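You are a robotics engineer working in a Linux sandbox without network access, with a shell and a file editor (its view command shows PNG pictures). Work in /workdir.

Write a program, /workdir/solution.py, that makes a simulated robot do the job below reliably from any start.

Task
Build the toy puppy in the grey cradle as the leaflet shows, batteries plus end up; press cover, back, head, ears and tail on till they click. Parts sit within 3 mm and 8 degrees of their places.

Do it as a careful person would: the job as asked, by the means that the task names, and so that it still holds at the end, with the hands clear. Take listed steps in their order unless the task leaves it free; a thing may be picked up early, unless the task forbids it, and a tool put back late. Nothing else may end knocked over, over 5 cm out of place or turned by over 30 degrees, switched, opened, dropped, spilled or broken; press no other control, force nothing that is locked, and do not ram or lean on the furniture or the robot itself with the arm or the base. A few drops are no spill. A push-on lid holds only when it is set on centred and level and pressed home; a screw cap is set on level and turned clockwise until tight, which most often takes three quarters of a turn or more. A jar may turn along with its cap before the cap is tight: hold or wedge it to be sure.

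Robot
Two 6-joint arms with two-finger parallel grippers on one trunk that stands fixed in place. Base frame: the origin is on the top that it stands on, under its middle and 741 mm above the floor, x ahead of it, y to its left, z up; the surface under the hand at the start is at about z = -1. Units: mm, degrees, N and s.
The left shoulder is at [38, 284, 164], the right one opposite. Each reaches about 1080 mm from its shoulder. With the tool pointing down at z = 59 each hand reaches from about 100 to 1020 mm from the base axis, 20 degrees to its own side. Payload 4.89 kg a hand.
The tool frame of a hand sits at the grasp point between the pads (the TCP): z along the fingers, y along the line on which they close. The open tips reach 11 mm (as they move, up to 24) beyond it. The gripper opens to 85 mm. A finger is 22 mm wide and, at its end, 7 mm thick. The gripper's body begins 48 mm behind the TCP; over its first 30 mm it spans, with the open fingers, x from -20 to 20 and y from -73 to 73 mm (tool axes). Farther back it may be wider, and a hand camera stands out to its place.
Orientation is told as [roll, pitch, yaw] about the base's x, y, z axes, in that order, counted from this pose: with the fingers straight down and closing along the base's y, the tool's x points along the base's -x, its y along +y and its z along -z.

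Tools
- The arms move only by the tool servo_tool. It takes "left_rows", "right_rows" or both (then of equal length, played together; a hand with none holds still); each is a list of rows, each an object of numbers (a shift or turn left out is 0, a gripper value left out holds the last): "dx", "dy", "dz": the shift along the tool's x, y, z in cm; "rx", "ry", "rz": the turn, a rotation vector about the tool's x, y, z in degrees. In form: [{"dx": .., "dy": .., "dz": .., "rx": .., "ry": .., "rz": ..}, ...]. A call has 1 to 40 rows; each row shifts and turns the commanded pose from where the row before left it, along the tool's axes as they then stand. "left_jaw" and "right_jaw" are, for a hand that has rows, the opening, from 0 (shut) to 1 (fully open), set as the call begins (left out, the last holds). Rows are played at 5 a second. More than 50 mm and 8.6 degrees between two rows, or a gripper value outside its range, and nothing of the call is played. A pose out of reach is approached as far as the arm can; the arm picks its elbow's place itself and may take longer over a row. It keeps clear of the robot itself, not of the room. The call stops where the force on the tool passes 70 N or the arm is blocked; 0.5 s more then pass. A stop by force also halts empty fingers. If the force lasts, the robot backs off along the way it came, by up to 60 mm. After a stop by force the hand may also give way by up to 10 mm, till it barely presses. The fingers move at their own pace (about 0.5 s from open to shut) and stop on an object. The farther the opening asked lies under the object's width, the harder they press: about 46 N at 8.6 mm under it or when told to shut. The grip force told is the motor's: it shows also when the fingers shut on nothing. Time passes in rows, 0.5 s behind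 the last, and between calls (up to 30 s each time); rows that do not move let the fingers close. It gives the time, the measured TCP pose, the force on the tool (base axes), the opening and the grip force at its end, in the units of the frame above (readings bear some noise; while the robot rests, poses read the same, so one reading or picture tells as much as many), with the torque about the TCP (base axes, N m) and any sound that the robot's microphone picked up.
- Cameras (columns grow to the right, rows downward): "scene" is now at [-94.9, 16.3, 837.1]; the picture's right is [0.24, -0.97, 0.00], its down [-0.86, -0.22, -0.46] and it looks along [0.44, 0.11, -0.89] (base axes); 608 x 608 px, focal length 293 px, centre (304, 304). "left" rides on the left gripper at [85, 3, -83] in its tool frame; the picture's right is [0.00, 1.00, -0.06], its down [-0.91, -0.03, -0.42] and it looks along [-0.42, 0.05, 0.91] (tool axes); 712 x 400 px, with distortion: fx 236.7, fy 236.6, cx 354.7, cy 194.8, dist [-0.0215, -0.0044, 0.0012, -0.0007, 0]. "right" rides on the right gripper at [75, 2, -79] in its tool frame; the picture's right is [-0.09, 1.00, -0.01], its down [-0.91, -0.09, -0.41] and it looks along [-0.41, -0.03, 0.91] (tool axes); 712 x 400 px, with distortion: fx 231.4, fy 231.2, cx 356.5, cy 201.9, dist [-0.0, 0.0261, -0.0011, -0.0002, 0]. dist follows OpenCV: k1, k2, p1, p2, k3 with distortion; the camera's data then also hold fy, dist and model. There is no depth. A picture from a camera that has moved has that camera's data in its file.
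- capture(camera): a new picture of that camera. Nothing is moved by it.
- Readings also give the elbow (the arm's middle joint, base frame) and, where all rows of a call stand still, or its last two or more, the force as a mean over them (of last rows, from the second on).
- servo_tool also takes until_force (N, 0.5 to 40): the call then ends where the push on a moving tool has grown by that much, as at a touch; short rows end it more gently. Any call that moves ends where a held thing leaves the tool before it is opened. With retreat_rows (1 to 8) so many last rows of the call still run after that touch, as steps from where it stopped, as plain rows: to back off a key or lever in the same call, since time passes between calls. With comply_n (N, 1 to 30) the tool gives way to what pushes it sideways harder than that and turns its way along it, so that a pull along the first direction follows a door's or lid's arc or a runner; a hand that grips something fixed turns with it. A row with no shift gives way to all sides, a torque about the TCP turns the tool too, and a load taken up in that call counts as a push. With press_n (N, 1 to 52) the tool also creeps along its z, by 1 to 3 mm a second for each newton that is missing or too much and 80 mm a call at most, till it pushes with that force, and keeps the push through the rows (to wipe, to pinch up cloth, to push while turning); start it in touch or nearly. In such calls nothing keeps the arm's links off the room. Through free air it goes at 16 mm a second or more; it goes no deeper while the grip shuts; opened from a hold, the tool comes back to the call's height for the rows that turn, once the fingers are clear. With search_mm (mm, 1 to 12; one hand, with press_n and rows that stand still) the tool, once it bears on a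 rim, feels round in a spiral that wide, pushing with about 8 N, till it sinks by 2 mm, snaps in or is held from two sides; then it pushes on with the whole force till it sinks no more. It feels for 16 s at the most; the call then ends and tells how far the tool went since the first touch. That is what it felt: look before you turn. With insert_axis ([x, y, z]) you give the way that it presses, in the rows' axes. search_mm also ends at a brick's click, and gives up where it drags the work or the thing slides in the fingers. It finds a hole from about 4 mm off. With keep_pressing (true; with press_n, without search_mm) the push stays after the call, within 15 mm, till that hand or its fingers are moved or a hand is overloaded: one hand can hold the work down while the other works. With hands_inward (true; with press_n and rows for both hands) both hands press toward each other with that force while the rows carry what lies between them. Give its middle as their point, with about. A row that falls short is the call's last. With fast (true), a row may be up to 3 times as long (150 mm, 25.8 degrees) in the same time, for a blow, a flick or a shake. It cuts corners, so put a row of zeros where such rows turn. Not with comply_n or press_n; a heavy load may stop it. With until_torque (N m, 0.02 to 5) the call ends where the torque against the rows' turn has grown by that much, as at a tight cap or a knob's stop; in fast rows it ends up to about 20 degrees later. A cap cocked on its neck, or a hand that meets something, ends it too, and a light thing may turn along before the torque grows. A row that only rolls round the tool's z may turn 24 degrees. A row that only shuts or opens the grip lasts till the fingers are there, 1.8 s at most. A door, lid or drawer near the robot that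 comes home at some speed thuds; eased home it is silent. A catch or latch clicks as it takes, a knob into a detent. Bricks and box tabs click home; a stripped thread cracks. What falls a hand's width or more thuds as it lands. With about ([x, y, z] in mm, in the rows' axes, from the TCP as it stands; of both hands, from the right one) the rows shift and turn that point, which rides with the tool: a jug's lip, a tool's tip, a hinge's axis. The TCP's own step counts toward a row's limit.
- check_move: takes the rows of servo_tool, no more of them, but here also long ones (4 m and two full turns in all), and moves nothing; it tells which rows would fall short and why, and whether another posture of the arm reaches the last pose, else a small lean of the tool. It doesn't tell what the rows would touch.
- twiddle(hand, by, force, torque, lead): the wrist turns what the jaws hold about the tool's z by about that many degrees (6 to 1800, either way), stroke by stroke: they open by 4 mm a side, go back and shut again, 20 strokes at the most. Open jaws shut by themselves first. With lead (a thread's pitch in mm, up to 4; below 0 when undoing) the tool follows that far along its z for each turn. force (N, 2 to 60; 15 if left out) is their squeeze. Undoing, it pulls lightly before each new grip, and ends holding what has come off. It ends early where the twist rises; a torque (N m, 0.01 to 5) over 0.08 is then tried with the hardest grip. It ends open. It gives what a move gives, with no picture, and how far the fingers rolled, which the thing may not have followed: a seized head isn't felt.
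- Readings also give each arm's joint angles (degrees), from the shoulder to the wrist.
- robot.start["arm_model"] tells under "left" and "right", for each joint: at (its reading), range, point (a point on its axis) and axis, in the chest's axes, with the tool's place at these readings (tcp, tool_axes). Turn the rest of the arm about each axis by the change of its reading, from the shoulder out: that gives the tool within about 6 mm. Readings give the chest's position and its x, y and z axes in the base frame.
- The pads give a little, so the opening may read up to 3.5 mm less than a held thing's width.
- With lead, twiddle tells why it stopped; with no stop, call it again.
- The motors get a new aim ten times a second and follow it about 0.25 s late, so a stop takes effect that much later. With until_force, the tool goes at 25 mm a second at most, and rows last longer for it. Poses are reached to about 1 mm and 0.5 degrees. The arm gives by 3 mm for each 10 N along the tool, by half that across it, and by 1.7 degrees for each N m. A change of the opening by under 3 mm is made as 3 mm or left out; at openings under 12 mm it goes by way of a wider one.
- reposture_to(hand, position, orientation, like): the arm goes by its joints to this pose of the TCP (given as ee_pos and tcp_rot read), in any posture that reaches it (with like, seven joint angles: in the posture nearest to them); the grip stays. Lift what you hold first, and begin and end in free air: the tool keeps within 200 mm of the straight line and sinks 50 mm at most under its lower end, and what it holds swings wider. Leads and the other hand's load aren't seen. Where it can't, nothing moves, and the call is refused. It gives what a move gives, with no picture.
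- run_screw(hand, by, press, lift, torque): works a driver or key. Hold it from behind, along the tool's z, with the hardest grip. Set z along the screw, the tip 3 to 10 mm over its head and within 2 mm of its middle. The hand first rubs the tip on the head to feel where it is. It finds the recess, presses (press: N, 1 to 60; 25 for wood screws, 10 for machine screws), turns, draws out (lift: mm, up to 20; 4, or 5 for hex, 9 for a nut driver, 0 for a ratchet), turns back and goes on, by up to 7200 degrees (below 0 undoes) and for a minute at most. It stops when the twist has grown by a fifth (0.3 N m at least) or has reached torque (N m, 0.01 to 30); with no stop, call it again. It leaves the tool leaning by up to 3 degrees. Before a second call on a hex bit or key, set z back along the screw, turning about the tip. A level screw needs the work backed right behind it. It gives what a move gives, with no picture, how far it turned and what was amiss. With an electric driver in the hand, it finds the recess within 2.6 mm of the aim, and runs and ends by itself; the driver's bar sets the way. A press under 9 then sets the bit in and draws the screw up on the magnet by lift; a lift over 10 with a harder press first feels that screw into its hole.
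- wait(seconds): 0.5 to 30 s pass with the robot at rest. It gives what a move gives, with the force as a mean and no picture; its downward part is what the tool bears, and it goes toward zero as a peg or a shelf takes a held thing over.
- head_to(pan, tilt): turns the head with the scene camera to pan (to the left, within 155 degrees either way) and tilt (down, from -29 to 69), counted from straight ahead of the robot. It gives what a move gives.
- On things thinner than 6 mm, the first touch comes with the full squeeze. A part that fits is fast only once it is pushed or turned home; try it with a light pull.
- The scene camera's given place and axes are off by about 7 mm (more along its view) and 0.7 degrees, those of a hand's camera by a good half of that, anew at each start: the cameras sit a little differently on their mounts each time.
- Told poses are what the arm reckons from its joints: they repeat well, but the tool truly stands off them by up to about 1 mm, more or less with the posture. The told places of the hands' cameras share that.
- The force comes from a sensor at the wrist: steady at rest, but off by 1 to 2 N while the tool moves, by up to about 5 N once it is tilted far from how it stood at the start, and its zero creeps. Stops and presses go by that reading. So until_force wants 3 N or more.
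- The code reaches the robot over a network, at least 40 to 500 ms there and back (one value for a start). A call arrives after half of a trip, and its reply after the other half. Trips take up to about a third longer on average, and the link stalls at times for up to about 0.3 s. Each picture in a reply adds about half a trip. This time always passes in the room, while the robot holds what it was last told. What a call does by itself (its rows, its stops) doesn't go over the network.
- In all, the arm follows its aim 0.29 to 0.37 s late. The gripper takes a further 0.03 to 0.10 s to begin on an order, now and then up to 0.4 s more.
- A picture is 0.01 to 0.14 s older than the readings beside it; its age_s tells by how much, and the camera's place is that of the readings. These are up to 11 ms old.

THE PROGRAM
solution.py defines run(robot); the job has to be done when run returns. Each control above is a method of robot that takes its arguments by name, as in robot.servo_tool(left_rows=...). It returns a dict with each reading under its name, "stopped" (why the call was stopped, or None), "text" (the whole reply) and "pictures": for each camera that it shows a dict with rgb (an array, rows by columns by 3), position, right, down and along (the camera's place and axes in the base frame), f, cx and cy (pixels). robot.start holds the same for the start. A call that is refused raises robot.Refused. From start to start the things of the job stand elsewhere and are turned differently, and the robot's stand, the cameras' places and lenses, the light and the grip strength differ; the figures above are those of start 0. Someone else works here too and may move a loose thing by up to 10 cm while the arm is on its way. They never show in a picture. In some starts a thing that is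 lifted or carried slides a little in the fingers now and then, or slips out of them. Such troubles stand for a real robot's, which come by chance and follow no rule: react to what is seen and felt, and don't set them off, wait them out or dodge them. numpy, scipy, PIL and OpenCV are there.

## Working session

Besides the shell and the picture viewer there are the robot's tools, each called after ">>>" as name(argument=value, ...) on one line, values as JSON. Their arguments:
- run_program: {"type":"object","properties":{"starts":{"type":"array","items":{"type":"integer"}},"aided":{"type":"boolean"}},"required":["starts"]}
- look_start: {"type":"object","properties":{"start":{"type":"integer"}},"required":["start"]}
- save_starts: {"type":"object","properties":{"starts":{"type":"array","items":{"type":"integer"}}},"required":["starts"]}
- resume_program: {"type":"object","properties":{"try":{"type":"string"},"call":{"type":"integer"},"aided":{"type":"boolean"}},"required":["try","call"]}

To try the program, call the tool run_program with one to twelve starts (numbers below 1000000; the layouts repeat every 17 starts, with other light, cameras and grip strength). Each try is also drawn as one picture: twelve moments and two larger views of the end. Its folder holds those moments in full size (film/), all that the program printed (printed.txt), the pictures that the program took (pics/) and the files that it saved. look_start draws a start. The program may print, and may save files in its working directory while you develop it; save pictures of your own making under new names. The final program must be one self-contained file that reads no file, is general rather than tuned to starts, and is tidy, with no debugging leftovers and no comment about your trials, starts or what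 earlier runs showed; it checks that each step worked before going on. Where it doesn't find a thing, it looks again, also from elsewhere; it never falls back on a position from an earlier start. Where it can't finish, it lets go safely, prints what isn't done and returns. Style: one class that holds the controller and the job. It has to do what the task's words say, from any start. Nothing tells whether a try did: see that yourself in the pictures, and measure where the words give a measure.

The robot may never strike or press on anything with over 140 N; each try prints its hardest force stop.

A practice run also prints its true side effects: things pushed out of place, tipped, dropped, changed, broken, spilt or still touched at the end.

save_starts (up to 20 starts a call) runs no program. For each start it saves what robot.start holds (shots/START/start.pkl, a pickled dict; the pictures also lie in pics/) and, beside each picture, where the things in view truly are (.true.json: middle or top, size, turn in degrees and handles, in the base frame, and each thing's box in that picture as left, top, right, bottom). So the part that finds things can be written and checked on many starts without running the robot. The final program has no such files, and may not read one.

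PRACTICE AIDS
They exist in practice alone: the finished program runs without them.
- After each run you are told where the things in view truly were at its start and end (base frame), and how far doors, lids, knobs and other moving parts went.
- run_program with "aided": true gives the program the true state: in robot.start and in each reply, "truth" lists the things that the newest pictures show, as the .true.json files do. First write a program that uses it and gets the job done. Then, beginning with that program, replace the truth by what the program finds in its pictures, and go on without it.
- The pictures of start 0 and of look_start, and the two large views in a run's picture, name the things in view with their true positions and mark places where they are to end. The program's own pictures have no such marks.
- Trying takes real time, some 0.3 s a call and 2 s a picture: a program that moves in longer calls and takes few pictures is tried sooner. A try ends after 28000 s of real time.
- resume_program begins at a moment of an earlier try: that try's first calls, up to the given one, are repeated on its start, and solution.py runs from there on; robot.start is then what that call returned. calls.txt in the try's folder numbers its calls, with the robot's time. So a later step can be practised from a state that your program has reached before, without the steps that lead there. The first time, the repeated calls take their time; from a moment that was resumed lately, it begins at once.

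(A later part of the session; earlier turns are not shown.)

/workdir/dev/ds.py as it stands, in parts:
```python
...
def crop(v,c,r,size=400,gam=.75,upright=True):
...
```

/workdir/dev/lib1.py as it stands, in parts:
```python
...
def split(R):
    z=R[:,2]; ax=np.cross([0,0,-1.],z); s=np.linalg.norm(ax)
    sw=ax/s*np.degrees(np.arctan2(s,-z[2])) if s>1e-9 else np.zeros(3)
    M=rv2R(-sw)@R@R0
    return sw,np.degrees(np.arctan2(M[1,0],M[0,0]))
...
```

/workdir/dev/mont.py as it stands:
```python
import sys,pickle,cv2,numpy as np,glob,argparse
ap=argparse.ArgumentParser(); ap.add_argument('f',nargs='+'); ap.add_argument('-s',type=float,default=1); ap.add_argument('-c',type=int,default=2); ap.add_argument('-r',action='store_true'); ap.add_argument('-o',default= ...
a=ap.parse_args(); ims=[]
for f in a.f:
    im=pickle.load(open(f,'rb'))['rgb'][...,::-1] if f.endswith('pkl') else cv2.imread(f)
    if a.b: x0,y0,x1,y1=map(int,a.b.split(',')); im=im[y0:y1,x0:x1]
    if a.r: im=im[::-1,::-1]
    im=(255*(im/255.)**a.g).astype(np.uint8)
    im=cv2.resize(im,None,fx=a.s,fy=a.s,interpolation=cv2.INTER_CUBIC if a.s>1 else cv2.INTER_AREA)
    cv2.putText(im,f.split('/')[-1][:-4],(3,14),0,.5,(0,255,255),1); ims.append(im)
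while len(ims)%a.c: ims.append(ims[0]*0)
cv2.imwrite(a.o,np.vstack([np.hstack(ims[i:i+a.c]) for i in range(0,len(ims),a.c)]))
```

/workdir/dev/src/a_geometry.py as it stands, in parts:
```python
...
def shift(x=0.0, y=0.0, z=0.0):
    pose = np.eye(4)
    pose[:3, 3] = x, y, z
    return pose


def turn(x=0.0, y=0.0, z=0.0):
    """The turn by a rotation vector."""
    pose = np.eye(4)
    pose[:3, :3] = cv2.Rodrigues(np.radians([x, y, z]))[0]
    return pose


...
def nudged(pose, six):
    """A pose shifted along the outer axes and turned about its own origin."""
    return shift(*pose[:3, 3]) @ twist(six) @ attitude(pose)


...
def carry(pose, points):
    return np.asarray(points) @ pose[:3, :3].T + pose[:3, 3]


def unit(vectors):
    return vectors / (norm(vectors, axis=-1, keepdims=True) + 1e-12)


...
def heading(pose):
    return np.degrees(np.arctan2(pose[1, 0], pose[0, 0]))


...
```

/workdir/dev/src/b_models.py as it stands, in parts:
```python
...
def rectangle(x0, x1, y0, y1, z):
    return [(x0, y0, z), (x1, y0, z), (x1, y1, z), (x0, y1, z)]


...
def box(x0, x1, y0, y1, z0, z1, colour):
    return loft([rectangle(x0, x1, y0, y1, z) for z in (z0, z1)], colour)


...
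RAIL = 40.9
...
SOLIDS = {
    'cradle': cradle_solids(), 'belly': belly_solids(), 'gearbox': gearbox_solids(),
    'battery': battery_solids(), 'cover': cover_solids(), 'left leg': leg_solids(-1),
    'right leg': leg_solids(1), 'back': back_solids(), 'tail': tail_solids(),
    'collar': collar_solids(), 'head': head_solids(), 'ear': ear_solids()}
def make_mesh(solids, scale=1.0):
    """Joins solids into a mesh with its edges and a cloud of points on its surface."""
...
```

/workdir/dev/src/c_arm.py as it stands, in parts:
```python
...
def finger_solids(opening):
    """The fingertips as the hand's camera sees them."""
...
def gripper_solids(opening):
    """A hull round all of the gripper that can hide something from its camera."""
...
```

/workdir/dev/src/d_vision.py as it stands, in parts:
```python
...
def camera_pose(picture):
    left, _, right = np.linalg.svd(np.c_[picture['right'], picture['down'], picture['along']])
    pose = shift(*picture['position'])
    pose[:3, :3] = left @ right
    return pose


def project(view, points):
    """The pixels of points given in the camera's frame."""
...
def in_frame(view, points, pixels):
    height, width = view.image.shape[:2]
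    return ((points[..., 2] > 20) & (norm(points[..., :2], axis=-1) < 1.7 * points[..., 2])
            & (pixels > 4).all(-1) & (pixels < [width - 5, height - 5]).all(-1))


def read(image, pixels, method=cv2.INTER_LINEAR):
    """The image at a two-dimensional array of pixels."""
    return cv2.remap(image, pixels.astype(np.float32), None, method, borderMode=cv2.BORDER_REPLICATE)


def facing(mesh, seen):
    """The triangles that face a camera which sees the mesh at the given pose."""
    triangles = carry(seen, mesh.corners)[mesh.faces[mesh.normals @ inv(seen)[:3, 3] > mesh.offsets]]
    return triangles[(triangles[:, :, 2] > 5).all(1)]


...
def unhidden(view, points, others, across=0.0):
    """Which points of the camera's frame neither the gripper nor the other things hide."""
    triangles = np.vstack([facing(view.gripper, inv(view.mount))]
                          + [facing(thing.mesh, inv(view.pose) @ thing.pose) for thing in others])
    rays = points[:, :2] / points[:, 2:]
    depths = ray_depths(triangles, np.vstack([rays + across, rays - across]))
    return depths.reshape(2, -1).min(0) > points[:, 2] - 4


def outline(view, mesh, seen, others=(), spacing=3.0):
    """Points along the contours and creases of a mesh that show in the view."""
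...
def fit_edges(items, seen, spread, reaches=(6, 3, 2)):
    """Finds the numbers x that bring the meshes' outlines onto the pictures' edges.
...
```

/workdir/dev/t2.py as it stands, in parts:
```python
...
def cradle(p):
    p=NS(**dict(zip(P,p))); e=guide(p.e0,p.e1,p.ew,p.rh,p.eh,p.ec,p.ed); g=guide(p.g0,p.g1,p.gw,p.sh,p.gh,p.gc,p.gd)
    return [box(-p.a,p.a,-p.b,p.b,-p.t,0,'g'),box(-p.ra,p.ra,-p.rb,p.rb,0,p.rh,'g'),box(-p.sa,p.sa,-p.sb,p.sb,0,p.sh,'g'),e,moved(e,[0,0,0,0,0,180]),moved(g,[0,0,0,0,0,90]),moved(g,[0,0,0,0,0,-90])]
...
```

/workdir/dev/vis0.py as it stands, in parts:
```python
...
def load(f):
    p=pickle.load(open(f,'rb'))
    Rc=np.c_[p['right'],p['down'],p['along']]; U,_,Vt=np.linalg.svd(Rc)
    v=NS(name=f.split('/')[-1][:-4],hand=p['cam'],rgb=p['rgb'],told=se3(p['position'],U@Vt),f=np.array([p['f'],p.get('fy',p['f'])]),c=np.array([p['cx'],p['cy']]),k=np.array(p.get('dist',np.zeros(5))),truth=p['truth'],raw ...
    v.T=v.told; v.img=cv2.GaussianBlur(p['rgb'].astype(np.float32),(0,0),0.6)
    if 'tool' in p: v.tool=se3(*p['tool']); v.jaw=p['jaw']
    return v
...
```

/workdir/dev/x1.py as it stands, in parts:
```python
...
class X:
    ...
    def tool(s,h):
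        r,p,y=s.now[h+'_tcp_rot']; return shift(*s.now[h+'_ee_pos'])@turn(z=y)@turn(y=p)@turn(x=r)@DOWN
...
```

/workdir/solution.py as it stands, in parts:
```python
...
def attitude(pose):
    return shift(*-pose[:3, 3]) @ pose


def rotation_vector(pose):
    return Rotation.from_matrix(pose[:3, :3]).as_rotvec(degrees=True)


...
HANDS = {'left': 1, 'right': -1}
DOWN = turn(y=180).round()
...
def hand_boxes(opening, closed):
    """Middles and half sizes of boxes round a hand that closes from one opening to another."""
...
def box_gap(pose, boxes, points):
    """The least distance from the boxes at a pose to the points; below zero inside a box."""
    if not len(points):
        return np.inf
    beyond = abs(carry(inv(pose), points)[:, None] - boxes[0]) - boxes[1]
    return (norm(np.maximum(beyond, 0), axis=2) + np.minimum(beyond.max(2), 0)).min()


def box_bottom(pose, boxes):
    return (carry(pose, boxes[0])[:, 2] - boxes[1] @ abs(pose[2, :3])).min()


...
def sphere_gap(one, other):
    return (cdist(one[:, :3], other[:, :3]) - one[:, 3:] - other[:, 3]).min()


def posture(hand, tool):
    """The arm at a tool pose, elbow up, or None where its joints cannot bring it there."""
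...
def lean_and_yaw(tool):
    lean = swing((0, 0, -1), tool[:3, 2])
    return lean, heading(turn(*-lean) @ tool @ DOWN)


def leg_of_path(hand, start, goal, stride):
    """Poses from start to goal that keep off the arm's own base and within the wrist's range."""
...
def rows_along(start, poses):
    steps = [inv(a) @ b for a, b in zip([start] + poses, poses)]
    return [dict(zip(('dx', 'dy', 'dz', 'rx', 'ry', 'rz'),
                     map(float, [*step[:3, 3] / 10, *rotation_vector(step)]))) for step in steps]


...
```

>>> run_program(starts=[2,7,12,16], aided=true)

```text
start 2: the program ran to its end; ended at 11 s after 7 calls; force stops 0; side effects: none; picture: runs/010_start2/film.png
truly, at the start (base frame, mm): belly shell middle [217.0, 340.0, 15.0], turned 90.0 degrees; tested gearbox middle [311.0, 245.0, 34.0], turned 3.0 degrees; green battery middle [444.0, -174.0, 19.0], turned 83.0 degrees; green battery middle [447.0, -212.0, 19.0], turned 99.0 degrees; left leg middle [234.0, -211.0, 33.0], turned 142.0 degrees; left leg middle [271.0, -279.0, 33.0], turned -2.0 degrees; right leg middle [319.0, -197.0, 33.0], turned -179.0 degrees; right leg middle [322.0, -281.0, 33.0], turned -168.0 degrees; red collar middle [429.0, -348.0, 0.0], turned -133.0 degrees; battery cover middle [440.0, -279.0, 5.0], turned -67.0 degrees; back shell middle [384.0, 331.0, 36.0], turned 79.0 degrees; puppy head middle [303.0, 408.0, 20.0], turned 115.0 degrees; brown ear middle [250.0, -349.0, 9.0], turned 20.0 degrees; brown ear middle [286.0, -347.0, 9.0], turned -91.0 degrees; puppy tail middle [380.0, -364.0, 18.0], turned -22.0 degrees; puppy leaflet middle [632.0, 5.0, 132.0], turned -79.0 degrees
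truly, at the end (base frame, mm): belly shell middle [217.0, 340.0, 15.0], turned 90.0 degrees; tested gearbox middle [311.0, 245.0, 34.0], turned 3.0 degrees; green battery middle [444.0, -174.0, 19.0], turned 83.0 degrees; green battery middle [447.0, -212.0, 19.0], turned 99.0 degrees; left leg middle [234.0, -211.0, 33.0], turned 142.0 degrees; left leg middle [271.0, -279.0, 33.0], turned -2.0 degrees; right leg middle [319.0, -197.0, 33.0], turned -179.0 degrees; right leg middle [322.0, -281.0, 33.0], turned -168.0 degrees; red collar middle [429.0, -348.0, 0.0], turned -133.0 degrees; battery cover middle [440.0, -279.0, 5.0], turned -67.0 degrees; back shell middle [384.0, 331.0, 36.0], turned 79.0 degrees; puppy head middle [303.0, 408.0, 20.0], turned 115.0 degrees; brown ear middle [250.0, -349.0, 9.0], turned 20.0 degrees; brown ear middle [286.0, -347.0, 9.0], turned -91.0 degrees; puppy tail middle [380.0, -364.0, 18.0], turned -22.0 degrees; limb tray middle [340.0, -284.0, -3.0], turned -86.0 degrees

start 7: the program ran to its end; ended at 12 s after 7 calls; force stops 0; side effects: none; picture: runs/010_start7/film.png
truly, at the start (base frame, mm): belly shell middle [115.0, -205.0, 20.0], turned 97.0 degrees; tested gearbox middle [218.0, -258.0, 40.0], turned 11.0 degrees; green battery middle [423.0, 536.0, 25.0], turned -116.0 degrees; green battery middle [433.0, 454.0, 25.0], turned 12.0 degrees; left leg middle [262.0, 515.0, 39.0], turned -28.0 degrees; left leg middle [235.0, 463.0, 39.0], turned 74.0 degrees; right leg middle [335.0, 520.0, 39.0], turned -51.0 degrees; right leg middle [342.0, 434.0, 39.0], turned 9.0 degrees; red collar middle [424.0, 335.0, 3.0], turned -149.0 degrees; battery cover middle [415.0, 410.0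, 9.0], turned -136.0 degrees; back shell middle [322.0, -191.0, 43.0], turned 88.0 degrees; puppy head middle [210.0, -121.0, 26.0], turned -82.0 degrees; brown ear middle [255.0, 361.0, 14.0], turned -172.0 degrees; brown ear middle [300.0, 375.0, 14.0], turned -176.0 degrees; puppy tail middle [345.0, 366.0, 23.0], turned 164.0 degrees; toy bed middle [259.0, 1038.0, 15.0], turned -92.0 degrees
truly, at the end (base frame, mm): belly shell middle [115.0, -205.0, 20.0], turned 97.0 degrees; tested gearbox middle [218.0, -258.0, 40.0], turned 11.0 degrees; green battery middle [423.0, 536.0, 25.0], turned -116.0 degrees; green battery middle [433.0, 454.0, 25.0], turned 12.0 degrees; left leg middle [262.0, 515.0, 39.0], turned -28.0 degrees; left leg middle [235.0, 463.0, 39.0], turned 74.0 degrees; right leg middle [335.0, 520.0, 39.0], turned -51.0 degrees; right leg middle [342.0, 434.0, 39.0], turned 9.0 degrees; red collar middle [424.0, 335.0, 3.0], turned -149.0 degrees; battery cover middle [415.0, 410.0, 9.0], turned -136.0 degrees; back shell middle [322.0, -191.0, 43.0], turned 88.0 degrees; puppy head middle [210.0, -121.0, 26.0], turned -82.0 degrees; brown ear middle [255.0, 361.0, 14.0], turned -172.0 degrees; brown ear middle [300.0, 375.0, 14.0], turned -176.0 degrees; puppy tail middle [345.0, 366.0, 23.0], turned 164.0 degrees; body tray middle [217.0, -191.0, 0.0], turned -88.0 degrees

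start 12: the program ran to its end; ended at 9 s after 7 calls; force stops 0; side effects: none; picture: runs/010_start12/film.png
truly, at the start (base frame, mm): belly shell middle [265.0, 405.0, 20.0], turned -133.0 degrees; tested gearbox middle [313.0, 321.0, 37.0], turned -26.0 degrees; green battery middle [385.0, -170.0, 24.0], turned 89.0 degrees; green battery middle [384.0, -221.0, 24.0], turned -38.0 degrees; left leg middle [284.0, -175.0, 36.0], turned -26.0 degrees; left leg middle [174.0, -242.0, 37.0], turned 124.0 degrees; right leg middle [205.0, -167.0, 36.0], turned -78.0 degrees; right leg middle [252.0, -247.0, 36.0], turned 6.0 degrees; red collar middle [338.0, -357.0, 5.0], turned 138.0 degrees; battery cover middle [370.0, -292.0, 10.0], turned -32.0 degrees; back shell middle [403.0, 325.0, 40.0], turned 63.0 degrees; puppy head middle [370.0, 420.0, 25.0], turned -118.0 degrees; brown ear middle [209.0, -320.0, 15.0], turned 41.0 degrees; puppy tail middle [278.0, -317.0, 23.0], turned 32.0 degrees; body tray middle [331.0, 361.0, 3.0], turned -124.0 degrees
truly, at the end (base frame, mm): belly shell middle [265.0, 405.0, 20.0], turned -133.0 degrees; tested gearbox middle [313.0, 321.0, 37.0], turned -26.0 degrees; green battery middle [385.0, -170.0, 24.0], turned 89.0 degrees; green battery middle [384.0, -221.0, 24.0], turned -38.0 degrees; left leg middle [284.0, -175.0, 36.0], turned -26.0 degrees; left leg middle [174.0, -242.0, 37.0], turned 124.0 degrees; right leg middle [205.0, -167.0, 36.0], turned -78.0 degrees; right leg middle [252.0, -247.0, 36.0], turned 6.0 degrees; red collar middle [338.0, -357.0, 5.0], turned 138.0 degrees; battery cover middle [370.0, -292.0, 10.0], turned -32.0 degrees; back shell middle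 [403.0, 325.0, 40.0], turned 63.0 degrees; puppy head middle [370.0, 420.0, 25.0], turned -118.0 degrees; brown ear middle [168.0, -313.0, 15.0], turned 66.0 degrees; brown ear middle [209.0, -320.0, 15.0], turned 41.0 degrees; puppy tail middle [278.0, -317.0, 23.0], turned 32.0 degrees; limb tray middle [276.0, -256.0, 3.0], turned -95.0 degrees

start 16: the program ran to its end; ended at 9 s after 7 calls; force stops 0; side effects: none; picture: runs/010_start16/film.png
truly, at the start (base frame, mm): belly shell middle [226.0, 416.0, 24.0], turned -79.0 degrees; tested gearbox middle [313.0, 373.0, 44.0], turned 12.0 degrees; green battery middle [322.0, -103.0, 29.0], turned 66.0 degrees; green battery middle [352.0, -120.0, 29.0], turned -57.0 degrees; left leg middle [174.0, -86.0, 43.0], turned 45.0 degrees; left leg middle [259.0, -83.0, 43.0], turned 84.0 degrees; right leg middle [162.0, -185.0, 43.0], turned 175.0 degrees; right leg middle [225.0, -177.0, 43.0], turned -129.0 degrees; red collar middle [345.0, -271.0, 7.0], turned 76.0 degrees; battery cover middle [355.0, -192.0, 13.0], turned -136.0 degrees; back shell middle [371.0, 480.0, 47.0], turned 106.0 degrees; puppy head middle [287.0, 507.0, 30.0], turned 115.0 degrees; puppy tail middle [271.0, -232.0, 27.0], turned 58.0 degrees; body tray middle [304.0, 443.0, 4.0], turned -71.0 degrees
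truly, at the end (base frame, mm): belly shell middle [226.0, 416.0, 24.0], turned -79.0 degrees; tested gearbox middle [313.0, 373.0, 44.0], turned 12.0 degrees; green battery middle [322.0, -103.0, 29.0], turned 66.0 degrees; green battery middle [352.0, -120.0, 29.0], turned -57.0 degrees; left leg middle [174.0, -86.0, 43.0], turned 45.0 degrees; left leg middle [259.0, -83.0, 43.0], turned 84.0 degrees; right leg middle [162.0, -185.0, 43.0], turned 175.0 degrees; right leg middle [225.0, -177.0, 43.0], turned -129.0 degrees; red collar middle [345.0, -271.0, 7.0], turned 76.0 degrees; battery cover middle [355.0, -192.0, 13.0], turned -136.0 degrees; back shell middle [371.0, 480.0, 47.0], turned 106.0 degrees; puppy head middle [287.0, 507.0, 30.0], turned 115.0 degrees; brown ear middle [157.0, -263.0, 18.0], turned -12.0 degrees; brown ear middle [207.0, -223.0, 18.0], turned -80.0 degrees; puppy tail middle [271.0, -232.0, 27.0], turned 58.0 degrees; limb tray middle [251.0, -185.0, 4.0], turned -89.0 degrees
```

```bash
cd /workdir && python3 dev/mont.py runs/010_start*/s00[01]_over.pkl -r -c 2 -s 0.9
```

```text
(no output)
```

View /workdir/v/a.png

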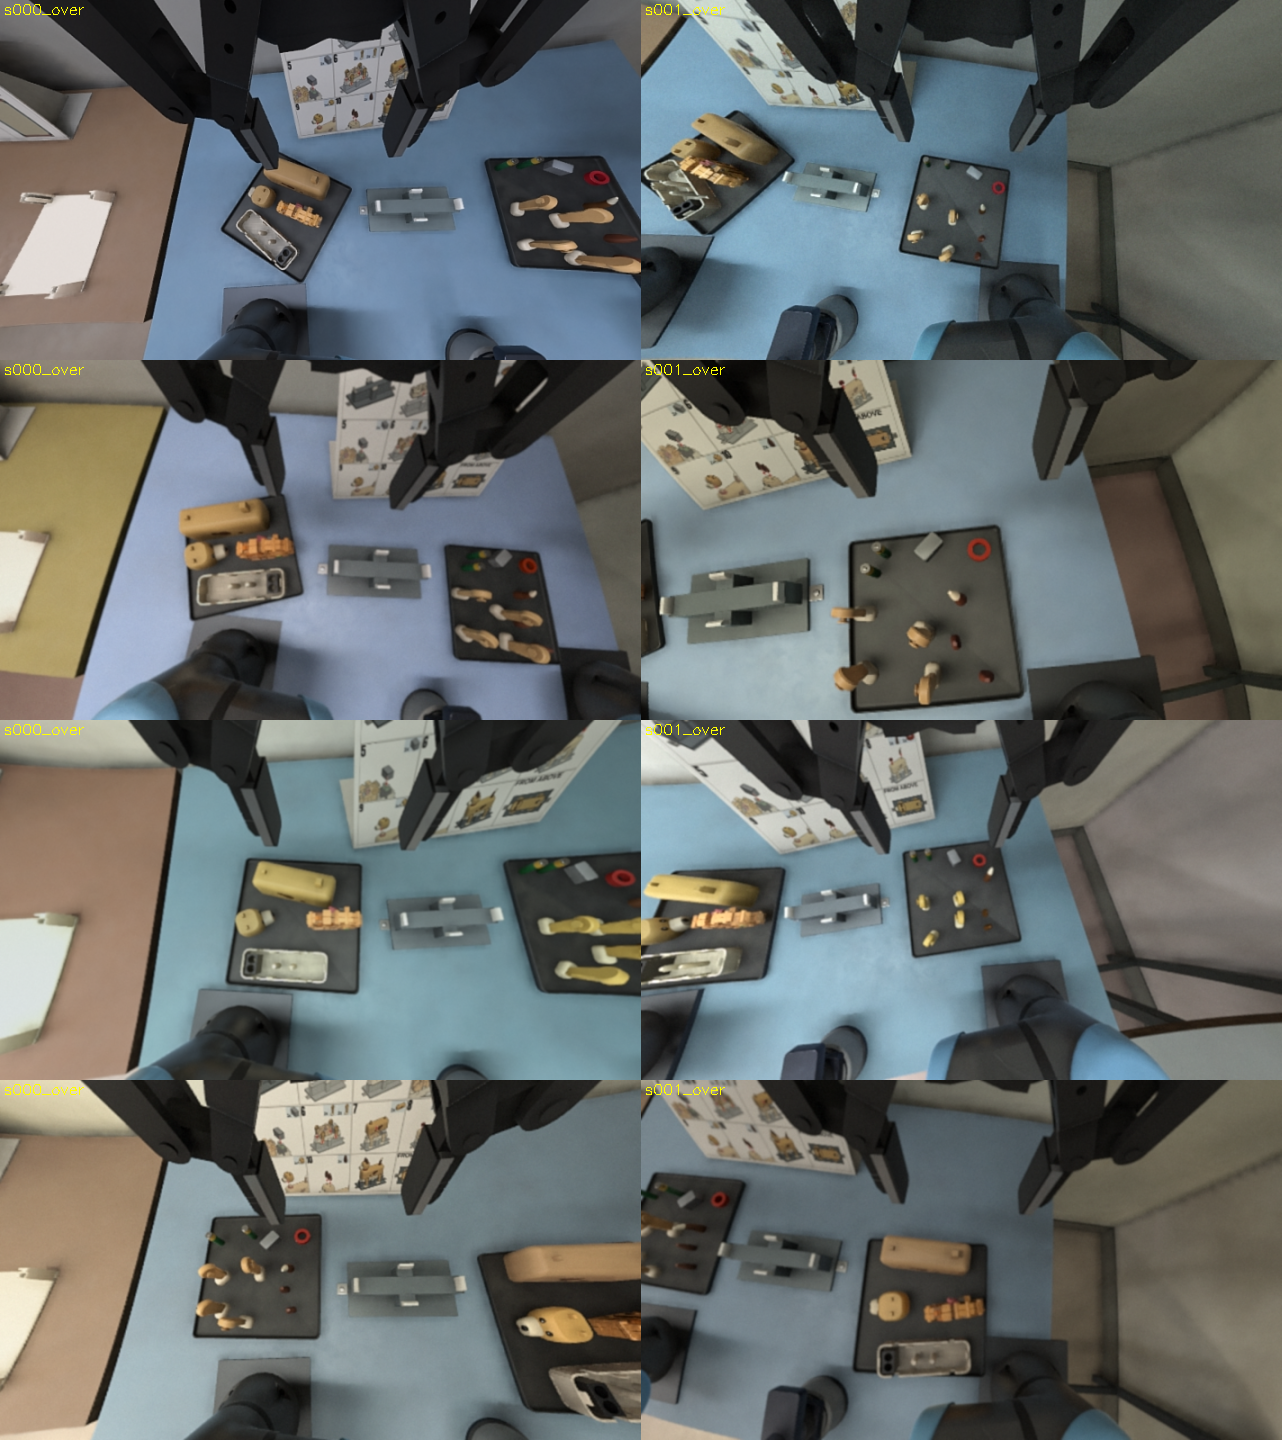

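```bash
cd /workdir/dev/src && cat > e_furniture.py <<'E'
# ------------------------------------------------------------------ cradle, trays, leaflet

CELL = 3.0
TABLE = np.stack(np.meshgrid(np.arange(0, 660, CELL), np.arange(-720, 720, CELL), [0.0], indexing='ij'),
                 -1)[:, :, 0]


def edge_map(views, height):
    """Edges seen on a level above the table, as doubled directions on the cells of TABLE."""
    total, cover = 0, 0.3
    for view in views:
        points = carry(inv(view.pose) @ shift(z=height), TABLE)
        pixels = project(view, points)
        shown = in_frame(view, points, pixels)
        shown[shown] = unhidden(view, points[shown], ())
        shown = cv2.erode(shown.astype(np.float32), np.ones((5, 5)))[..., None]
        gx, gy = np.gradient(cv2.GaussianBlur(np.log(read(view.image, pixels) + 12), (0, 0), 0.8), axis=(0, 1))
        doubled = np.stack([(gx * gx - gy * gy).mean(2), (2 * gx * gy).mean(2)], -1)
        total = total + shown * doubled / (norm(doubled, axis=2, keepdims=True) + 0.03 ** 2)
        cover = cover + shown
    return cv2.GaussianBlur((total / cover).astype(np.float32), (0, 0), 1)


def outline_votes(edges, corners, yaw):
    """How well a chain of lines, turned by yaw, lies on the edges when put at each cell."""
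    corners = carry(turn(z=yaw), corners)[:, :2] / CELL
    half = int(abs(corners).max()) + 2
    kernel = np.zeros((2 * half + 1, 2 * half + 1, 2), np.float32)
    for a, b in zip(corners, corners[1:]):
        dx, dy = unit(b - a)
        cells = np.linspace(a, b, int(2 * norm(b - a))).round().astype(int) + half
        np.add.at(kernel, tuple(cells.T), (dy * dy - dx * dx, -2 * dx * dy))
    kernel /= norm(kernel, axis=2).sum()
    return sum(cv2.filter2D(edges[..., i], -1, kernel[..., i], borderType=cv2.BORDER_CONSTANT) for i in (0, 1))


def frame_of(a, b):
    corners = rectangle(-a, a, -b, b, 0)
    return corners + corners[:1]


def best_cell(votes, allowed=True):
    cell = np.unravel_index(np.argmax(np.where(allowed, votes, -9)), votes.shape)
    return votes[cell], TABLE[cell]


def find_cradle(views):
    """The cradle's pose (x toward the robot's left), its scale and how well it matches."""
    guesses = []
    for height in (-5, 5, 15):
        plate, rail = edge_map(views, height), edge_map(views, height + RAIL)
        for yaw, scale in itertools.product(range(60, 121, 4), (0.94, 1.0, 1.06)):
            vote, place = best_cell(outline_votes(plate, frame_of(104 * scale, 56 * scale), yaw)
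                                    + 0.6 * outline_votes(rail, frame_of(95 * scale, 15.5 * scale), yaw),
                                    abs(TABLE[..., 1]) < 330)
            guesses.append((vote, shift(*place[:2], height) @ turn(z=yaw), scale))
    mesh, fits = make_mesh(SOLIDS['cradle']), []
    for _, pose, scale in sorted(guesses, key=lambda guess: -guess[0])[:4]:
        fit = fit_edges([(view, mesh, ()) for view in views],
                        lambda x: [inv(view.pose) @ nudged(pose, x) @ stretch(scale + x[6] / 100) for view in views],
                        [10, 10, 10, 0, 0, 4, 3], (6, 5, 4, 3, 3))
        fits.append((nudged(pose, fit.x), scale + fit.x[6] / 100, fit.match))
    return max(fits, key=lambda fit: fit[2])


def stretch(x, y=None, z=None):
    return np.diag([x, y or x, z or x, 1.0])


def find_trays(views, cradle):
    """The two trays beside the cradle, each with its pose and half sizes."""
    rim = cradle[2, 3] + 6
    edges, trays = edge_map(views, rim), []
    votes = {(yaw, half): outline_votes(edges, frame_of(half, half), yaw)
             for yaw in range(0, 90, 3) for half in range(116, 146, 5)}
    for side in (1, -1):
        allowed = norm((TABLE - carry(cradle, (300 * side, 0, 0)))[..., :2], axis=2) < 190
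        (_, place), (yaw, half) = max(((best_cell(vote, allowed), key) for key, vote in votes.items()),
                                      key=lambda guess: guess[0][0])
        pose, sides = shift(*place[:2], rim) @ turn(z=yaw), []
        for quarter in range(4):
            reaches = np.arange(half - 16, half + 17)
            across = np.stack(np.meshgrid(reaches, np.linspace(-100, 100, 40), [0.0]), -1)[:, :, 0]
            rises = 0
            for view in views:
                points = carry(inv(view.pose) @ pose @ turn(z=90 * quarter), across)
                pixels = project(view, points)
                blue = np.log(read(view.image, pixels)[..., 2] + 12)
                rises = rises + np.median(np.gradient(blue, axis=1) * in_frame(view, points, pixels), 0)
            sides.append(reaches[np.argmax(rises)])
        trays.append(Record(pose=pose @ shift((sides[0] - sides[2]) / 2, (sides[1] - sides[3]) / 2),
                            half=np.array([sides[0] + sides[2], sides[1] + sides[3]]) / 2))
    return trays


def find_leaflet(views, cradle):
    """Points on the leaflet, which leans back from a long straight foot behind the cradle."""
    edges = edge_map(views, cradle[2, 3])
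    beyond = TABLE - cradle[:3, 3]
    allowed = (beyond[..., 0] > 130) & (beyond[..., 0] < 290) & (abs(beyond[..., 1]) < 120)
    (_, place), yaw = max(((best_cell(outline_votes(edges, [(0, -200, 0), (0, 200, 0)], yaw), allowed), yaw)
                           for yaw in range(-20, 21, 2)), key=lambda guess: guess[0][0])
    sheet = [(0.6 * z, y, z) for y in range(-250, 251, 20) for z in range(0, 290, 20)]
    return carry(shift(*place[:2], cradle[2, 3]) @ turn(z=yaw), sheet)


E
cd /workdir && cat > dev/off.py <<'E'
import sys,glob,pickle,time,os
os.environ.setdefault('OMP_NUM_THREADS','1')
exec(compile(''.join(open(f).read() for f in sorted(glob.glob('/workdir/dev/src/[a-z]_*.py'))),'src','exec'))
np.set_printoptions(precision=2,suppress=True,linewidth=200)
def loadv(f):
    p=pickle.load(open(f,'rb')); h=p['cam']
    v=Record(name=f.split('/')[-1][:-4],hand=h,rgb=p['rgb'],image=cv2.GaussianBlur(p['rgb'].astype(np.float32),(0,0),.6),focal=np.array([p['f'],p.get('fy',p['f'])]),centre=np.array([p['cx'],p['cy']]),distortion=np.array(p.get('dist',np.zeros(5))),truth=p.get('truth'),raw=p)
    v.pose=camera_pose(p); v.tool=p['tools'][h]; v.mount=inv(v.tool)@v.pose; v.opening=p['jaws'][h]; v.gripper=make_mesh(gripper_solids(v.opening))
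    if 'mount' in p: v.mount=p['mount']; v.pose=v.tool@v.mount
    return v
def tile(ims,c):
    h=max(i.shape[0] for i in ims); w=max(i.shape[1] for i in ims); ims=[cv2.copyMakeBorder(i,0,h-i.shape[0],0,w-i.shape[1],0) for i in ims]
    while len(ims)%c: ims.append(ims[0]*0)
    return np.vstack([np.hstack(ims[i:i+c]) for i in range(0,len(ims),c)])
def draw(v,things=(),pts=None,s=1.,gam=.8,crop=None,size=400):
    H,W=v.rgb.shape[:2]; c=np.array([W,H])/2; sz=np.array([int(W*s),int(H*s)]); k=-s
    if crop is not None:
        P=carry(inv(v.pose),crop[0]); c=project(v,P); k=-size/2/(crop[1]*v.focal[0]/P[2]); sz=np.array([size,size])
    im=cv2.warpAffine((255*(v.rgb[...,::-1]/255.)**gam).astype(np.uint8),np.c_[np.eye(2)*k,sz/2-k*c],tuple(map(int,sz)),flags=cv2.INTER_CUBIC)
    def dots(U,col):
        for p in (U-c)*k+sz/2: cv2.circle(im,(int(p[0]*16),int(p[1]*16)),9,col,-1,cv2.LINE_AA,4)
    for i,t in enumerate(things): dots(outline(v,t.mesh,inv(v.pose)@t.pose,[o for o in things if o is not t],2.).pixels,[(0,0,255),(0,255,0),(255,0,255),(255,255,0)][i%4])
    if pts is not None: dots(project(v,carry(inv(v.pose),pts)),(0,255,255))
    cv2.putText(im,v.name,(3,12),0,.4,(0,255,255),1); return im
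E
cat > /tmp/a.py <<'E'
exec(open('dev/off.py').read())
ims=[]
for d in sorted(glob.glob('runs/010_*')):
    V=[loadv(f) for f in sorted(glob.glob(d+'/s00[01]*.pkl'))]; t0=time.time()
    for v in V:
        m=make_mesh(finger_solids(v.opening)); g=v.gripper; v.gripper=make_mesh([box(0,1,0,1,-500,-499,'k')])
        f=fit_edges([(v,m,())],lambda x:[inv(nudged(v.mount,x))],[4,4,4,.1,.1,.1],(20,12,8,5,3,2)); v.gripper=g; print(v.focal,f.x,f.match,f.doubt)
        v.mount=nudged(v.mount,f.x); v.pose=v.tool@v.mount
    T,k,mt=find_cradle(V); print(d,T[:3,3],heading(T),k*170,mt,time.time()-t0)
    tr=find_trays(V,T); lf=find_leaflet(V,T); print([(t.pose[:3,3],round(heading(t.pose)),t.half*2) for t in tr],time.time()-t0)
    print({t['name']:(t['centre'],t['size'],t['yaw']) for v in V for t in v.truth if 'tray' in t['name'] or 'belly' in t['name']})
    P=np.vstack([lf]+[carry(t.pose,np.linspace(a,b,30)) for t in tr for a,b in zip(frame_of(*t.half),frame_of(*t.half)[1:])])
    ims+=[draw(v,[Record(mesh=make_mesh(SOLIDS['cradle'],k),pose=T)],P,.9) for v in V]
cv2.imwrite('v/a.png',tile(ims,2))
E
python3 /tmp/a.py
```

```text
[194.1 194.2] [-3.33  0.02 -0.62  0.   -0.03 -0.04] 0.6920878695464746 [0.14 0.18 0.15 0.08 0.1  0.08]
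[188.3 187.8] [ 1.25 -1.59 -3.19 -0.07 -0.    0.01] 0.6701105175281824 [0.15 0.2  0.17 0.09 0.1  0.09]
runs/010_start12 [304.37  62.68  -1.09] 85.82042683183228 160.054796635629 0.6141460138120899 4.690359115600586
[(array([327.23, 356.41,   4.91]), 57, array([250., 250.])), (array([ 272.76, -260.17,    4.91]), 84, array([241., 252.]))] 7.719369888305664
{'belly shell': ([265.0, 405.0, 20.0], [159.0, 54.0, 38.0], -133.0), 'limb tray': ([276.0, -256.0, 3.0], [242.0, 251.0, 14.0], -95.0)}
[195.9 195.9] [-0.33  3.07  3.78  0.01 -0.   -0.09] 0.545752536530335 [0.14 0.19 0.16 0.08 0.1  0.09]
[300.3 299.8] [ 0.36  1.86 -2.92 -0.01 -0.01  0.01] 0.20788091765719907 [0.16 0.21 0.18 0.09 0.1  0.09]
runs/010_start16 [285.54 123.62  15.92] 93.3240532095061 179.46877077458393 0.52527451178183 4.752323627471924
[(array([306.92, 430.57,  21.92]), 18, array([253., 249.])), (array([ 246.  , -178.5 ,   21.92]), 0, array([256., 237.]))] 7.597062587738037
{'belly shell': ([226.0, 416.0, 24.0], [181.0, 62.0, 44.0], -79.0), 'limb tray': ([251.0, -185.0, 4.0], [252.0, 261.0, 13.0], -89.0)}
[224.7 224.8] [ 1.85  2.25  4.07 -0.07 -0.02  0.02] 0.6420140780036523 [0.13 0.19 0.16 0.08 0.09 0.08]
[189.2 189.4] [ 0.52 -0.32  2.95  0.03 -0.   -0.05] 0.6101125184398567 [0.15 0.2  0.17 0.09 0.1  0.09]
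runs/010_start2 [319.92  21.5   -2.2 ] 95.7517382751002 168.02312358674877 0.6570235104875841 4.65198826789856
[(array([307.5, 316.5,   3.8]), 0, array([277., 277.])), (array([ 337.19, -285.6 ,    3.8 ]), 3, array([280., 267.]))] 7.317928791046143
{'belly shell': ([217.0, 340.0, 15.0], [167.0, 57.0, 40.0], 90.0), 'limb tray': ([340.0, -284.0, -3.0], [272.0, 283.0, 13.0], -86.0)}
[215.1 214.9] [-1.12  1.57  1.78 -0.02 -0.02 -0.07] 0.6564080661977724 [0.13 0.18 0.14 0.08 0.09 0.08]
[212.7 212.6] [-0.5  -0.79  1.19  0.    0.01 -0.07] 0.48438081541376704 [0.15 0.2  0.17 0.08 0.1  0.09]
runs/010_start7 [292.62 124.63   1.82] 86.76773883205433 180.65072787212682 0.424778298094532 4.376307010650635
[(array([341.14, 422.19,   7.82]), 87, array([284., 281.])), (array([ 221.  , -192.  ,    7.82]), 0, array([288., 270.]))] 7.4080915451049805
{'belly shell': ([115.0, -205.0, 20.0], [181.0, 62.0, 44.0], 97.0), 'body tray': ([217.0, -191.0, 0.0], [277.0, 288.0, 12.0], -88.0)}
```

```bash
cd /workdir/dev/src && python3 - <<'E'
s=open('d_vision.py').read()
s=s.replace('''    triangles = np.vstack([facing(view.gripper, inv(view.mount))]
                          + [facing(thing.mesh, inv(view.pose) @ thing.pose) for thing in others])
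''','''    if others is None:
        return np.ones(len(points), bool)
    triangles = np.vstack([facing(view.gripper, inv(view.mount))]
                          + [facing(thing.mesh, inv(view.pose) @ thing.pose) for thing in others])
''').replace('''    """Which points of the camera's frame neither the gripper nor the other things hide."""''','''    """Which points of the camera's frame the gripper and the others don't hide (None: all)."""''')
s+='''def mount_by_fingers(view):
    """Where the camera sits on its hand, judged by how it sees the fingertips."""
    items = [(view, make_mesh(finger_solids(view.opening)), None)]
    fits = []
    for across, down in itertools.product((0, -4, 4, -8, 8), (0, -5, 5)):
        mount = shift(down, across, down) @ view.mount
        fit = fit_edges(items, lambda x: [inv(nudged(mount, x))], [4, 4, 4, 0, 0, 0], (9, 6, 4, 3, 2))
        fits.append((fit.match, nudged(mount, fit.x)))
    return max(fits, key=lambda fit: fit[0])[1]


'''
open('d_vision.py','w').write(s)
E
cat > m_robot.py <<'E'
# ------------------------------------------------------------------ the controller and job

def rest_pose(hand):
    return shift(400, 560 * HANDS[hand], 360) @ DOWN


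def stow_poses(hand):
    """The way to a posture that turns an arm's shoulder away from the table."""
    side = HANDS[hand]
    return [shift(x, y * side, z) @ turn(z=yaw * side) @ DOWN for x, y, z, yaw in (
        (300, 300, 600, -20), (130, 220, 620, -45), (20, 220, 620, -70), (-80, 270, 620, -90))]


def viewpoint(point, distance, azimuth, elevation, low=10):
    """The tool pose whose camera has the point that many degrees off its axis, away from the fingers."""
    eye = shift(*point) @ turn(z=azimuth) @ turn(y=elevation) @ shift(-distance)
    return shift(*eye[:3, 3]) @ turn(z=azimuth) @ turn(y=elevation - 65 - low) @ DOWN @ shift(-80, 0, 81)


def other(hand):
    return 'left' if hand == 'right' else 'right'


class PuppyBuilder:
    """Drives both arms and builds the puppy. A step that cannot be done raises RuntimeError."""

    def __init__(self, robot):
        self.robot = robot
        self.readings = robot.start
        self.aim = {hand: self.tool(hand) for hand in HANDS}
        self.told_mount = {hand: inv(self.tool(hand)) @ camera_pose(robot.start['pictures'][hand])
                           for hand in HANDS}
        self.mount = dict(self.told_mount)
        self.focal = {hand: robot.start['pictures'][hand]['f'] for hand in HANDS}
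        self.stowed = None
        self.held = None
        self.cradle = None
        self.scale = 1.0
        self.meshes = {}
        self.table = 0.0
        self.trays = []
        self.furniture = np.zeros((0, 3))
        self.loose = []
        self.built = []

    # ---- moving

    def tool(self, hand):
        roll, pitch, yaw = self.readings[hand + '_tcp_rot']
        return shift(*self.readings[hand + '_ee_pos']) @ turn(z=yaw) @ turn(y=pitch) @ turn(x=roll) @ DOWN

    def opening(self, hand):
        return float(np.clip(self.readings[hand + '_grip_width'], 0, 85))

    def force(self, hand):
        return np.array(self.readings.get(hand + '_mean force', self.readings[hand + '_contact_force']))

    def play(self, hand, poses, opening=None, **options):
        """Moves a hand through the poses; tells whether it got to the last one unstopped."""
        if opening is not None:
            options[hand + '_jaw'] = float(np.clip(opening / 85, 0, 1))
        start = self.aim[hand]
        rows = rows_along(start, poses)
        for first in range(0, len(rows), 40):
            self.readings = self.robot.servo_tool(**{hand + '_rows': rows[first:first + 40]}, **options)
            if self.readings['stopped']:
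                break
        tool, stopped = self.tool(hand), self.readings['stopped']
        arrived = not stopped and norm((tool - poses[-1])[:3, 3]) < 2.5 + 0.35 * norm(self.force(hand))
        if stopped and "row's line" in stopped:
            way = unit((poses[-1] - start)[:3, 3])
            self.aim[hand] = shift(*way * (way @ (tool - poses[-1])[:3, 3])) @ poses[-1]
        elif arrived and 'press_n' not in options and norm(self.force(hand)) > 5:
            self.aim[hand] = poses[-1]
        else:
            self.aim[hand] = tool
        return arrived

    def move(self, hand, goal, stride=20, opening=None, **options):
        """Moves a hand straight to a pose."""
        return self.play(hand, leg_of_path(hand, self.aim[hand], goal, stride), opening, **options)

    def things(self, without=None):
        return [thing for thing in [self.cradle, *self.built, *self.loose] if thing and thing is not without]

    def obstacles(self, without=None):
        return np.vstack([self.furniture] + [carry(thing.pose, thing.mesh.cloud) for thing in self.things(without)])

    def room(self, tool, boxes, obstacles):
        """How far boxes round the hand are from the table and the obstacles."""
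        near = obstacles[norm(obstacles - carry(tool, (0, 0, -70)), axis=1) < 230]
        return min(box_gap(tool, boxes, near), box_bottom(tool, boxes) - self.table - 4)

    def own_boxes(self, hand):
        """Boxes round a hand, however far it is opened, or round the hand and what it holds."""
        if not self.held or self.held.hand != hand:
            return hand_boxes(85, 0)
        middles, halves = hand_boxes(self.opening(hand), self.opening(hand))
        corners = carry(self.held.pose, self.held.part.mesh.corners)
        return (np.vstack([middles, (corners.min(0) + corners.max(0)) / 2]),
                np.vstack([halves, np.ptp(corners, axis=0) / 2]))

    def arm_gap(self, hand, tool, beside=None):
        """How far an arm is from touching the robot while the other hand is at the pose beside."""
        arm = posture(hand, tool)
        if not arm:
            return -np.inf
        neighbour = posture(other(hand), self.aim[other(hand)] if beside is None else beside)
        return min(arm.gap, sphere_gap(arm.body, neighbour.body) if neighbour else np.inf)

    def route(self, hand, goal):
        """A free path to a pose: straight if possible, else up, across and down."""
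        start, boxes, obstacles = self.aim[hand], self.own_boxes(hand), self.obstacles()[::2]
        highest = max(start[2, 3], goal[2, 3])
        for level, lean in itertools.product([-np.inf, *(highest + np.arange(0, 260, 25))], (1, 0)):
            over = [shift(*pose[:2, 3], max(level, pose[2, 3])) @ turn(*(lean - 1) * lean_and_yaw(pose)[0])
                    @ attitude(pose) for pose in (start, goal)]
            across = leg_of_path(hand, *over, 40)
            if any(self.room(pose, boxes, obstacles) < 18 for pose in leg_of_path(hand, *over, 20) + over[:1]):
                continue
            path = leg_of_path(hand, start, over[0], 40) + over[:1] + across
            path += over[1:] + leg_of_path(hand, over[1], goal, 30)
            if all(self.arm_gap(hand, pose) > 0 for pose in path[2:]):
                return path
        return None

    def travel(self, hand, goal, opening=None):
        """Takes a hand through free air to a pose; tells whether it arrived."""
        path = self.route(hand, goal)
        return path is not None and self.play(hand, path, opening)

    def make_way(self, hand, stow=False):
        """Makes a hand ready for work and takes the other one out of its way."""
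        idle = other(hand)
        if self.stowed and not (self.stowed == idle and stow):
            self.travel(other(self.stowed), rest_pose(other(self.stowed)))
            for pose in stow_poses(self.stowed)[::-1] + [rest_pose(self.stowed)]:
                self.move(self.stowed, pose, 30)
            self.stowed = None
        if not self.stowed:
            if norm((self.aim[idle] - rest_pose(idle))[:3, 3]) > 20:
                self.travel(idle, rest_pose(idle))
            if stow:
                self.travel(hand, rest_pose(hand))
                for pose in stow_poses(idle):
                    self.move(idle, pose, 30)
                self.stowed = idle

    # ---- looking

    def look(self, hand):
        """A new picture from a hand's camera, with all that is needed to measure in it."""
        picture = self.robot.capture(camera=hand)['pictures'][hand]
        tool = camera_pose(picture) @ inv(self.told_mount[hand])
        return Record(hand=hand, tool=tool, mount=self.mount[hand], pose=tool @ self.mount[hand],
                      image=cv2.GaussianBlur(picture['rgb'].astype(np.float32), (0, 0), 0.6),
                      focal=np.array([picture['f'], picture.get('fy', picture['f'])]),
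                      centre=np.array([picture['cx'], picture['cy']]),
                      distortion=np.array(picture.get('dist', np.zeros(5))),
                      opening=self.opening(hand), gripper=make_mesh(gripper_solids(self.opening(hand))))

    def look_at(self, hand, point, distance, azimuth, elevation):
        """A picture of a point from about that side, or None if the hand cannot get there."""
        obstacles = self.obstacles()
        for farther, round_by in itertools.product((0, 40, 90), (0, 20, -20, 40, -40, 60, -60)):
            pose = viewpoint(point, distance + farther, azimuth + round_by, elevation)
            if (self.arm_gap(hand, pose) > 15 and self.room(pose, self.own_boxes(hand), obstacles) > 20
                    and self.travel(hand, pose, None if self.held else 76)):
                return self.look(hand)
        return None

    def remount(self, views):
        for view in views:
            view.mount = self.mount[view.hand]
            view.pose = view.tool @ view.mount

    def overview(self, ahead, aside):
        """Pictures of the whole table from both hands."""
        for hand in sorted(HANDS, key=lambda hand: -HANDS[hand] * self.aim[hand][1, 3]):
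            self.move(hand, shift(z=max(0, 350 - self.aim[hand][2, 3])) @ self.aim[hand], 40, 76)
            self.move(hand, viewpoint((ahead, aside * HANDS[hand], 0), 440, 0, 80, 5), 40)
        return [self.look(hand) for hand in HANDS]

    def find_furniture(self):
        """Finds cradle, trays and leaflet, and calibrates the cameras on the way."""
        for ahead, aside in ((320, 250), (280, 200), (370, 290)):
            wide = self.overview(ahead, aside)
            self.mount = {view.hand: mount_by_fingers(view) for view in wide}
            self.remount(wide)
            pose, scale, _ = find_cradle(wide)
            self.furniture = find_leaflet(wide, pose)
            views = list(wide)
            for hand, side in HANDS.items():
                self.make_way(hand)
                views += [self.look_at(hand, carry(pose, (0, 0, 30)), distance, azimuth * side, elevation)
                          for distance, azimuth, elevation in ((215, -85, 60), (215, 0, 50), (210, 0, 90), (210, 85, 75))]
            if self.calibrate([view for view in views if view], pose, scale):
                self.table = self.cradle.pose[2, 3] - 6 * self.scale
                self.trays = find_trays(wide, self.cradle.pose)
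                rims = [carry(tray.pose, np.linspace(a, b, 60)) for tray in self.trays for inset in (1, 6)
                        for a, b in zip(frame_of(*tray.half - inset), frame_of(*tray.half - inset)[1:])]
                self.furniture = np.vstack([find_leaflet(wide, self.cradle.pose), *rims])
                return
        raise RuntimeError('the cradle was not found')

    def calibrate(self, views, pose, scale):
        """Fits the cameras' mounts, the cradle's pose and the toy's size to the pictures together."""
        cradle = make_mesh(SOLIDS['cradle'])
        items = [(view, cradle, ()) for view in views]
        items += [(view, make_mesh(finger_solids(view.opening)), None) for view in views[:2]]
        first = {'left': 7, 'right': 13}

        def seen(x):
            mounts = {hand: inv(nudged(self.mount[hand], x[i:i + 6])) for hand, i in first.items()}
            whole = nudged(pose, x) @ stretch(scale + x[6] / 100)
            return [mounts[view.hand] @ shift(*slack) @ (inv(view.tool) @ whole if mesh is cradle else np.eye(4))
                    for (view, mesh, _), slack in zip(items, x[19:].reshape(-1, 3))]

        spread = [8, 8, 8, 0.05, 0.05, 3, 4] + [2, 2, 2, 0.5, 0.5, 0.5] * 2 + [0.15] * 3 * len(views) + [0.3] * 6
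        fit = fit_edges(items, seen, spread, (14, 10, 7, 5, 3, 2, 2))
        if fit.match < 0.35:
            return False
        self.mount = {hand: nudged(self.mount[hand], fit.x[i:i + 6]) for hand, i in first.items()}
        self.remount(views)
        self.scale = scale + fit.x[6] / 100
        self.meshes = {kind: make_mesh(solids, self.scale) for kind, solids in SOLIDS.items()}
        self.cradle = Record(kind='cradle', mesh=self.meshes['cradle'], pose=nudged(pose, fit.x))
        return True

    def look_round(self, point, zoom=1.2):
        """Pictures of the neighbourhood of a point from above and from three sides."""
        hand = 'left' if point[1] > self.cradle.pose[1, 3] / 2 else 'right'
        self.make_way(hand)
        distance = np.clip(zoom * self.focal[hand], 210 * zoom, 300 * zoom)
        views = [self.look_at(hand, point, distance, azimuth * HANDS[hand], elevation)
                 for azimuth, elevation in ((110, 62), (0, 90), (-10, 62), (-120, 62))]
        return [view for view in views if view]

E
cat > ../dbg.py <<'E'


import pickle, time, os, glob
np.set_printoptions(precision=2, suppress=True, linewidth=200)
LOG = open('log.txt', 'w')
def log(*a):
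    print(*a, file=LOG, flush=True)
def pp(T):
    return '%s %s' % (T[:3, 3].round(1), rotation_vector(T).round(1))
def pt(T):
    l, y = lean_and_yaw(T); return '%s lean %s yaw %.1f' % (T[:3, 3].round(1), l[:2].round(1), y)
class Spy:
    def __init__(s, r): s.r = r; s.start = r.start; s.Refused = r.Refused; s.last = None; s.n = 0
    def __getattr__(s, k):
        def f(**kw):
            s.n += 1; s.last = getattr(s.r, k)(**kw); return s.last
        return f
_fit = fit_edges
class Dbg(PuppyBuilder):
    shots = 0
    def look(s, hand):
        v = PuppyBuilder.look(s, hand); r = s.robot.last; v.name = 's%03d' % s.shots; v.truth = r.get('truth'); s.shots += 1
        p = dict(r['pictures'][hand], truth=r.get('truth'), cam=hand, tools={hand: v.tool, other(hand): s.tool(other(hand))}, jaws={hand: v.opening}, mount=v.mount,
                 things=[(t.kind, t.pose) for t in s.things()], scale=s.scale, held=s.held and (s.held.hand, s.held.part.kind, s.held.pose), table=s.table, trays=s.trays)
        pickle.dump(p, open(v.name + '.pkl', 'wb')); log('   look', v.name, hand, '#%d' % s.robot.n)
        return v
    def play(s, hand, poses, opening=None, **o):
        ok = PuppyBuilder.play(s, hand, poses, opening, **o); r = s.readings
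        ex = {k: v for k, v in r.items() if not k.startswith(('left_', 'right_', 'chest', 'head', 'stopped')) and k not in ('text', 'time', 'truth', 'pictures')}
        log('   #%d t%.0f' % (s.robot.n, r['time']), hand[0], len(poses), pt(poses[-1]), 'err', (s.tool(hand) - poses[-1])[:3, 3].round(1), 'F', s.force(hand), 'w', r[hand + '_grip_width'], o or '', '' if ok else 'NOT', (r['stopped'] or '')[:90], ex or '')
        return ok
    def calibrate(s, views, pose, scale):
        global fit_edges
        def f(*a):
            r = _fit(*a); log('calib', len(views), r.match, r.x[:19], 'slack', r.x[19:].reshape(-1, 3)[:-2].std(), r.x[-6:], 'doubt', r.doubt[:19]); return r
        fit_edges = f; ok = PuppyBuilder.calibrate(s, views, pose, scale); fit_edges = _fit
        log('scale', s.scale * 170, ok and pp(s.cradle.pose), s.focal)
        return ok
E
cat > ../x2.py <<'E'
def run(robot):
    b=Dbg(Spy(robot)); b.find_furniture()
    for t in b.trays: log('tray',len(b.look_round(t.pose[:3,3]+[0,0,15])))
    pickle.dump({k:v for k,v in b.__dict__.items() if k in('mount','scale','table','trays','cradle','furniture')},open('state.pk','wb'))
E
cd /workdir && cat > dev/mk.sh <<'E'
#!/bin/bash
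cd /workdir; cat dev/src/[a-y]_*.py dev/dbg.py $1 > solution.py; python3 -m py_compile solution.py; python3 -m pyflakes solution.py 2>/dev/null | head
E
chmod +x dev/mk.sh; dev/mk.sh dev/x2.py; python3 - <<'E'
exec(open('dev/off.py').read())
for p in stow_poses('left')+[rest_pose('left')]:
    a=posture('left',p); print(a and a.gap)
E
```

```text
223.38214073430197
118.08219874362399
100.22776352892299
160.85408167349476
211.4494050385489
```

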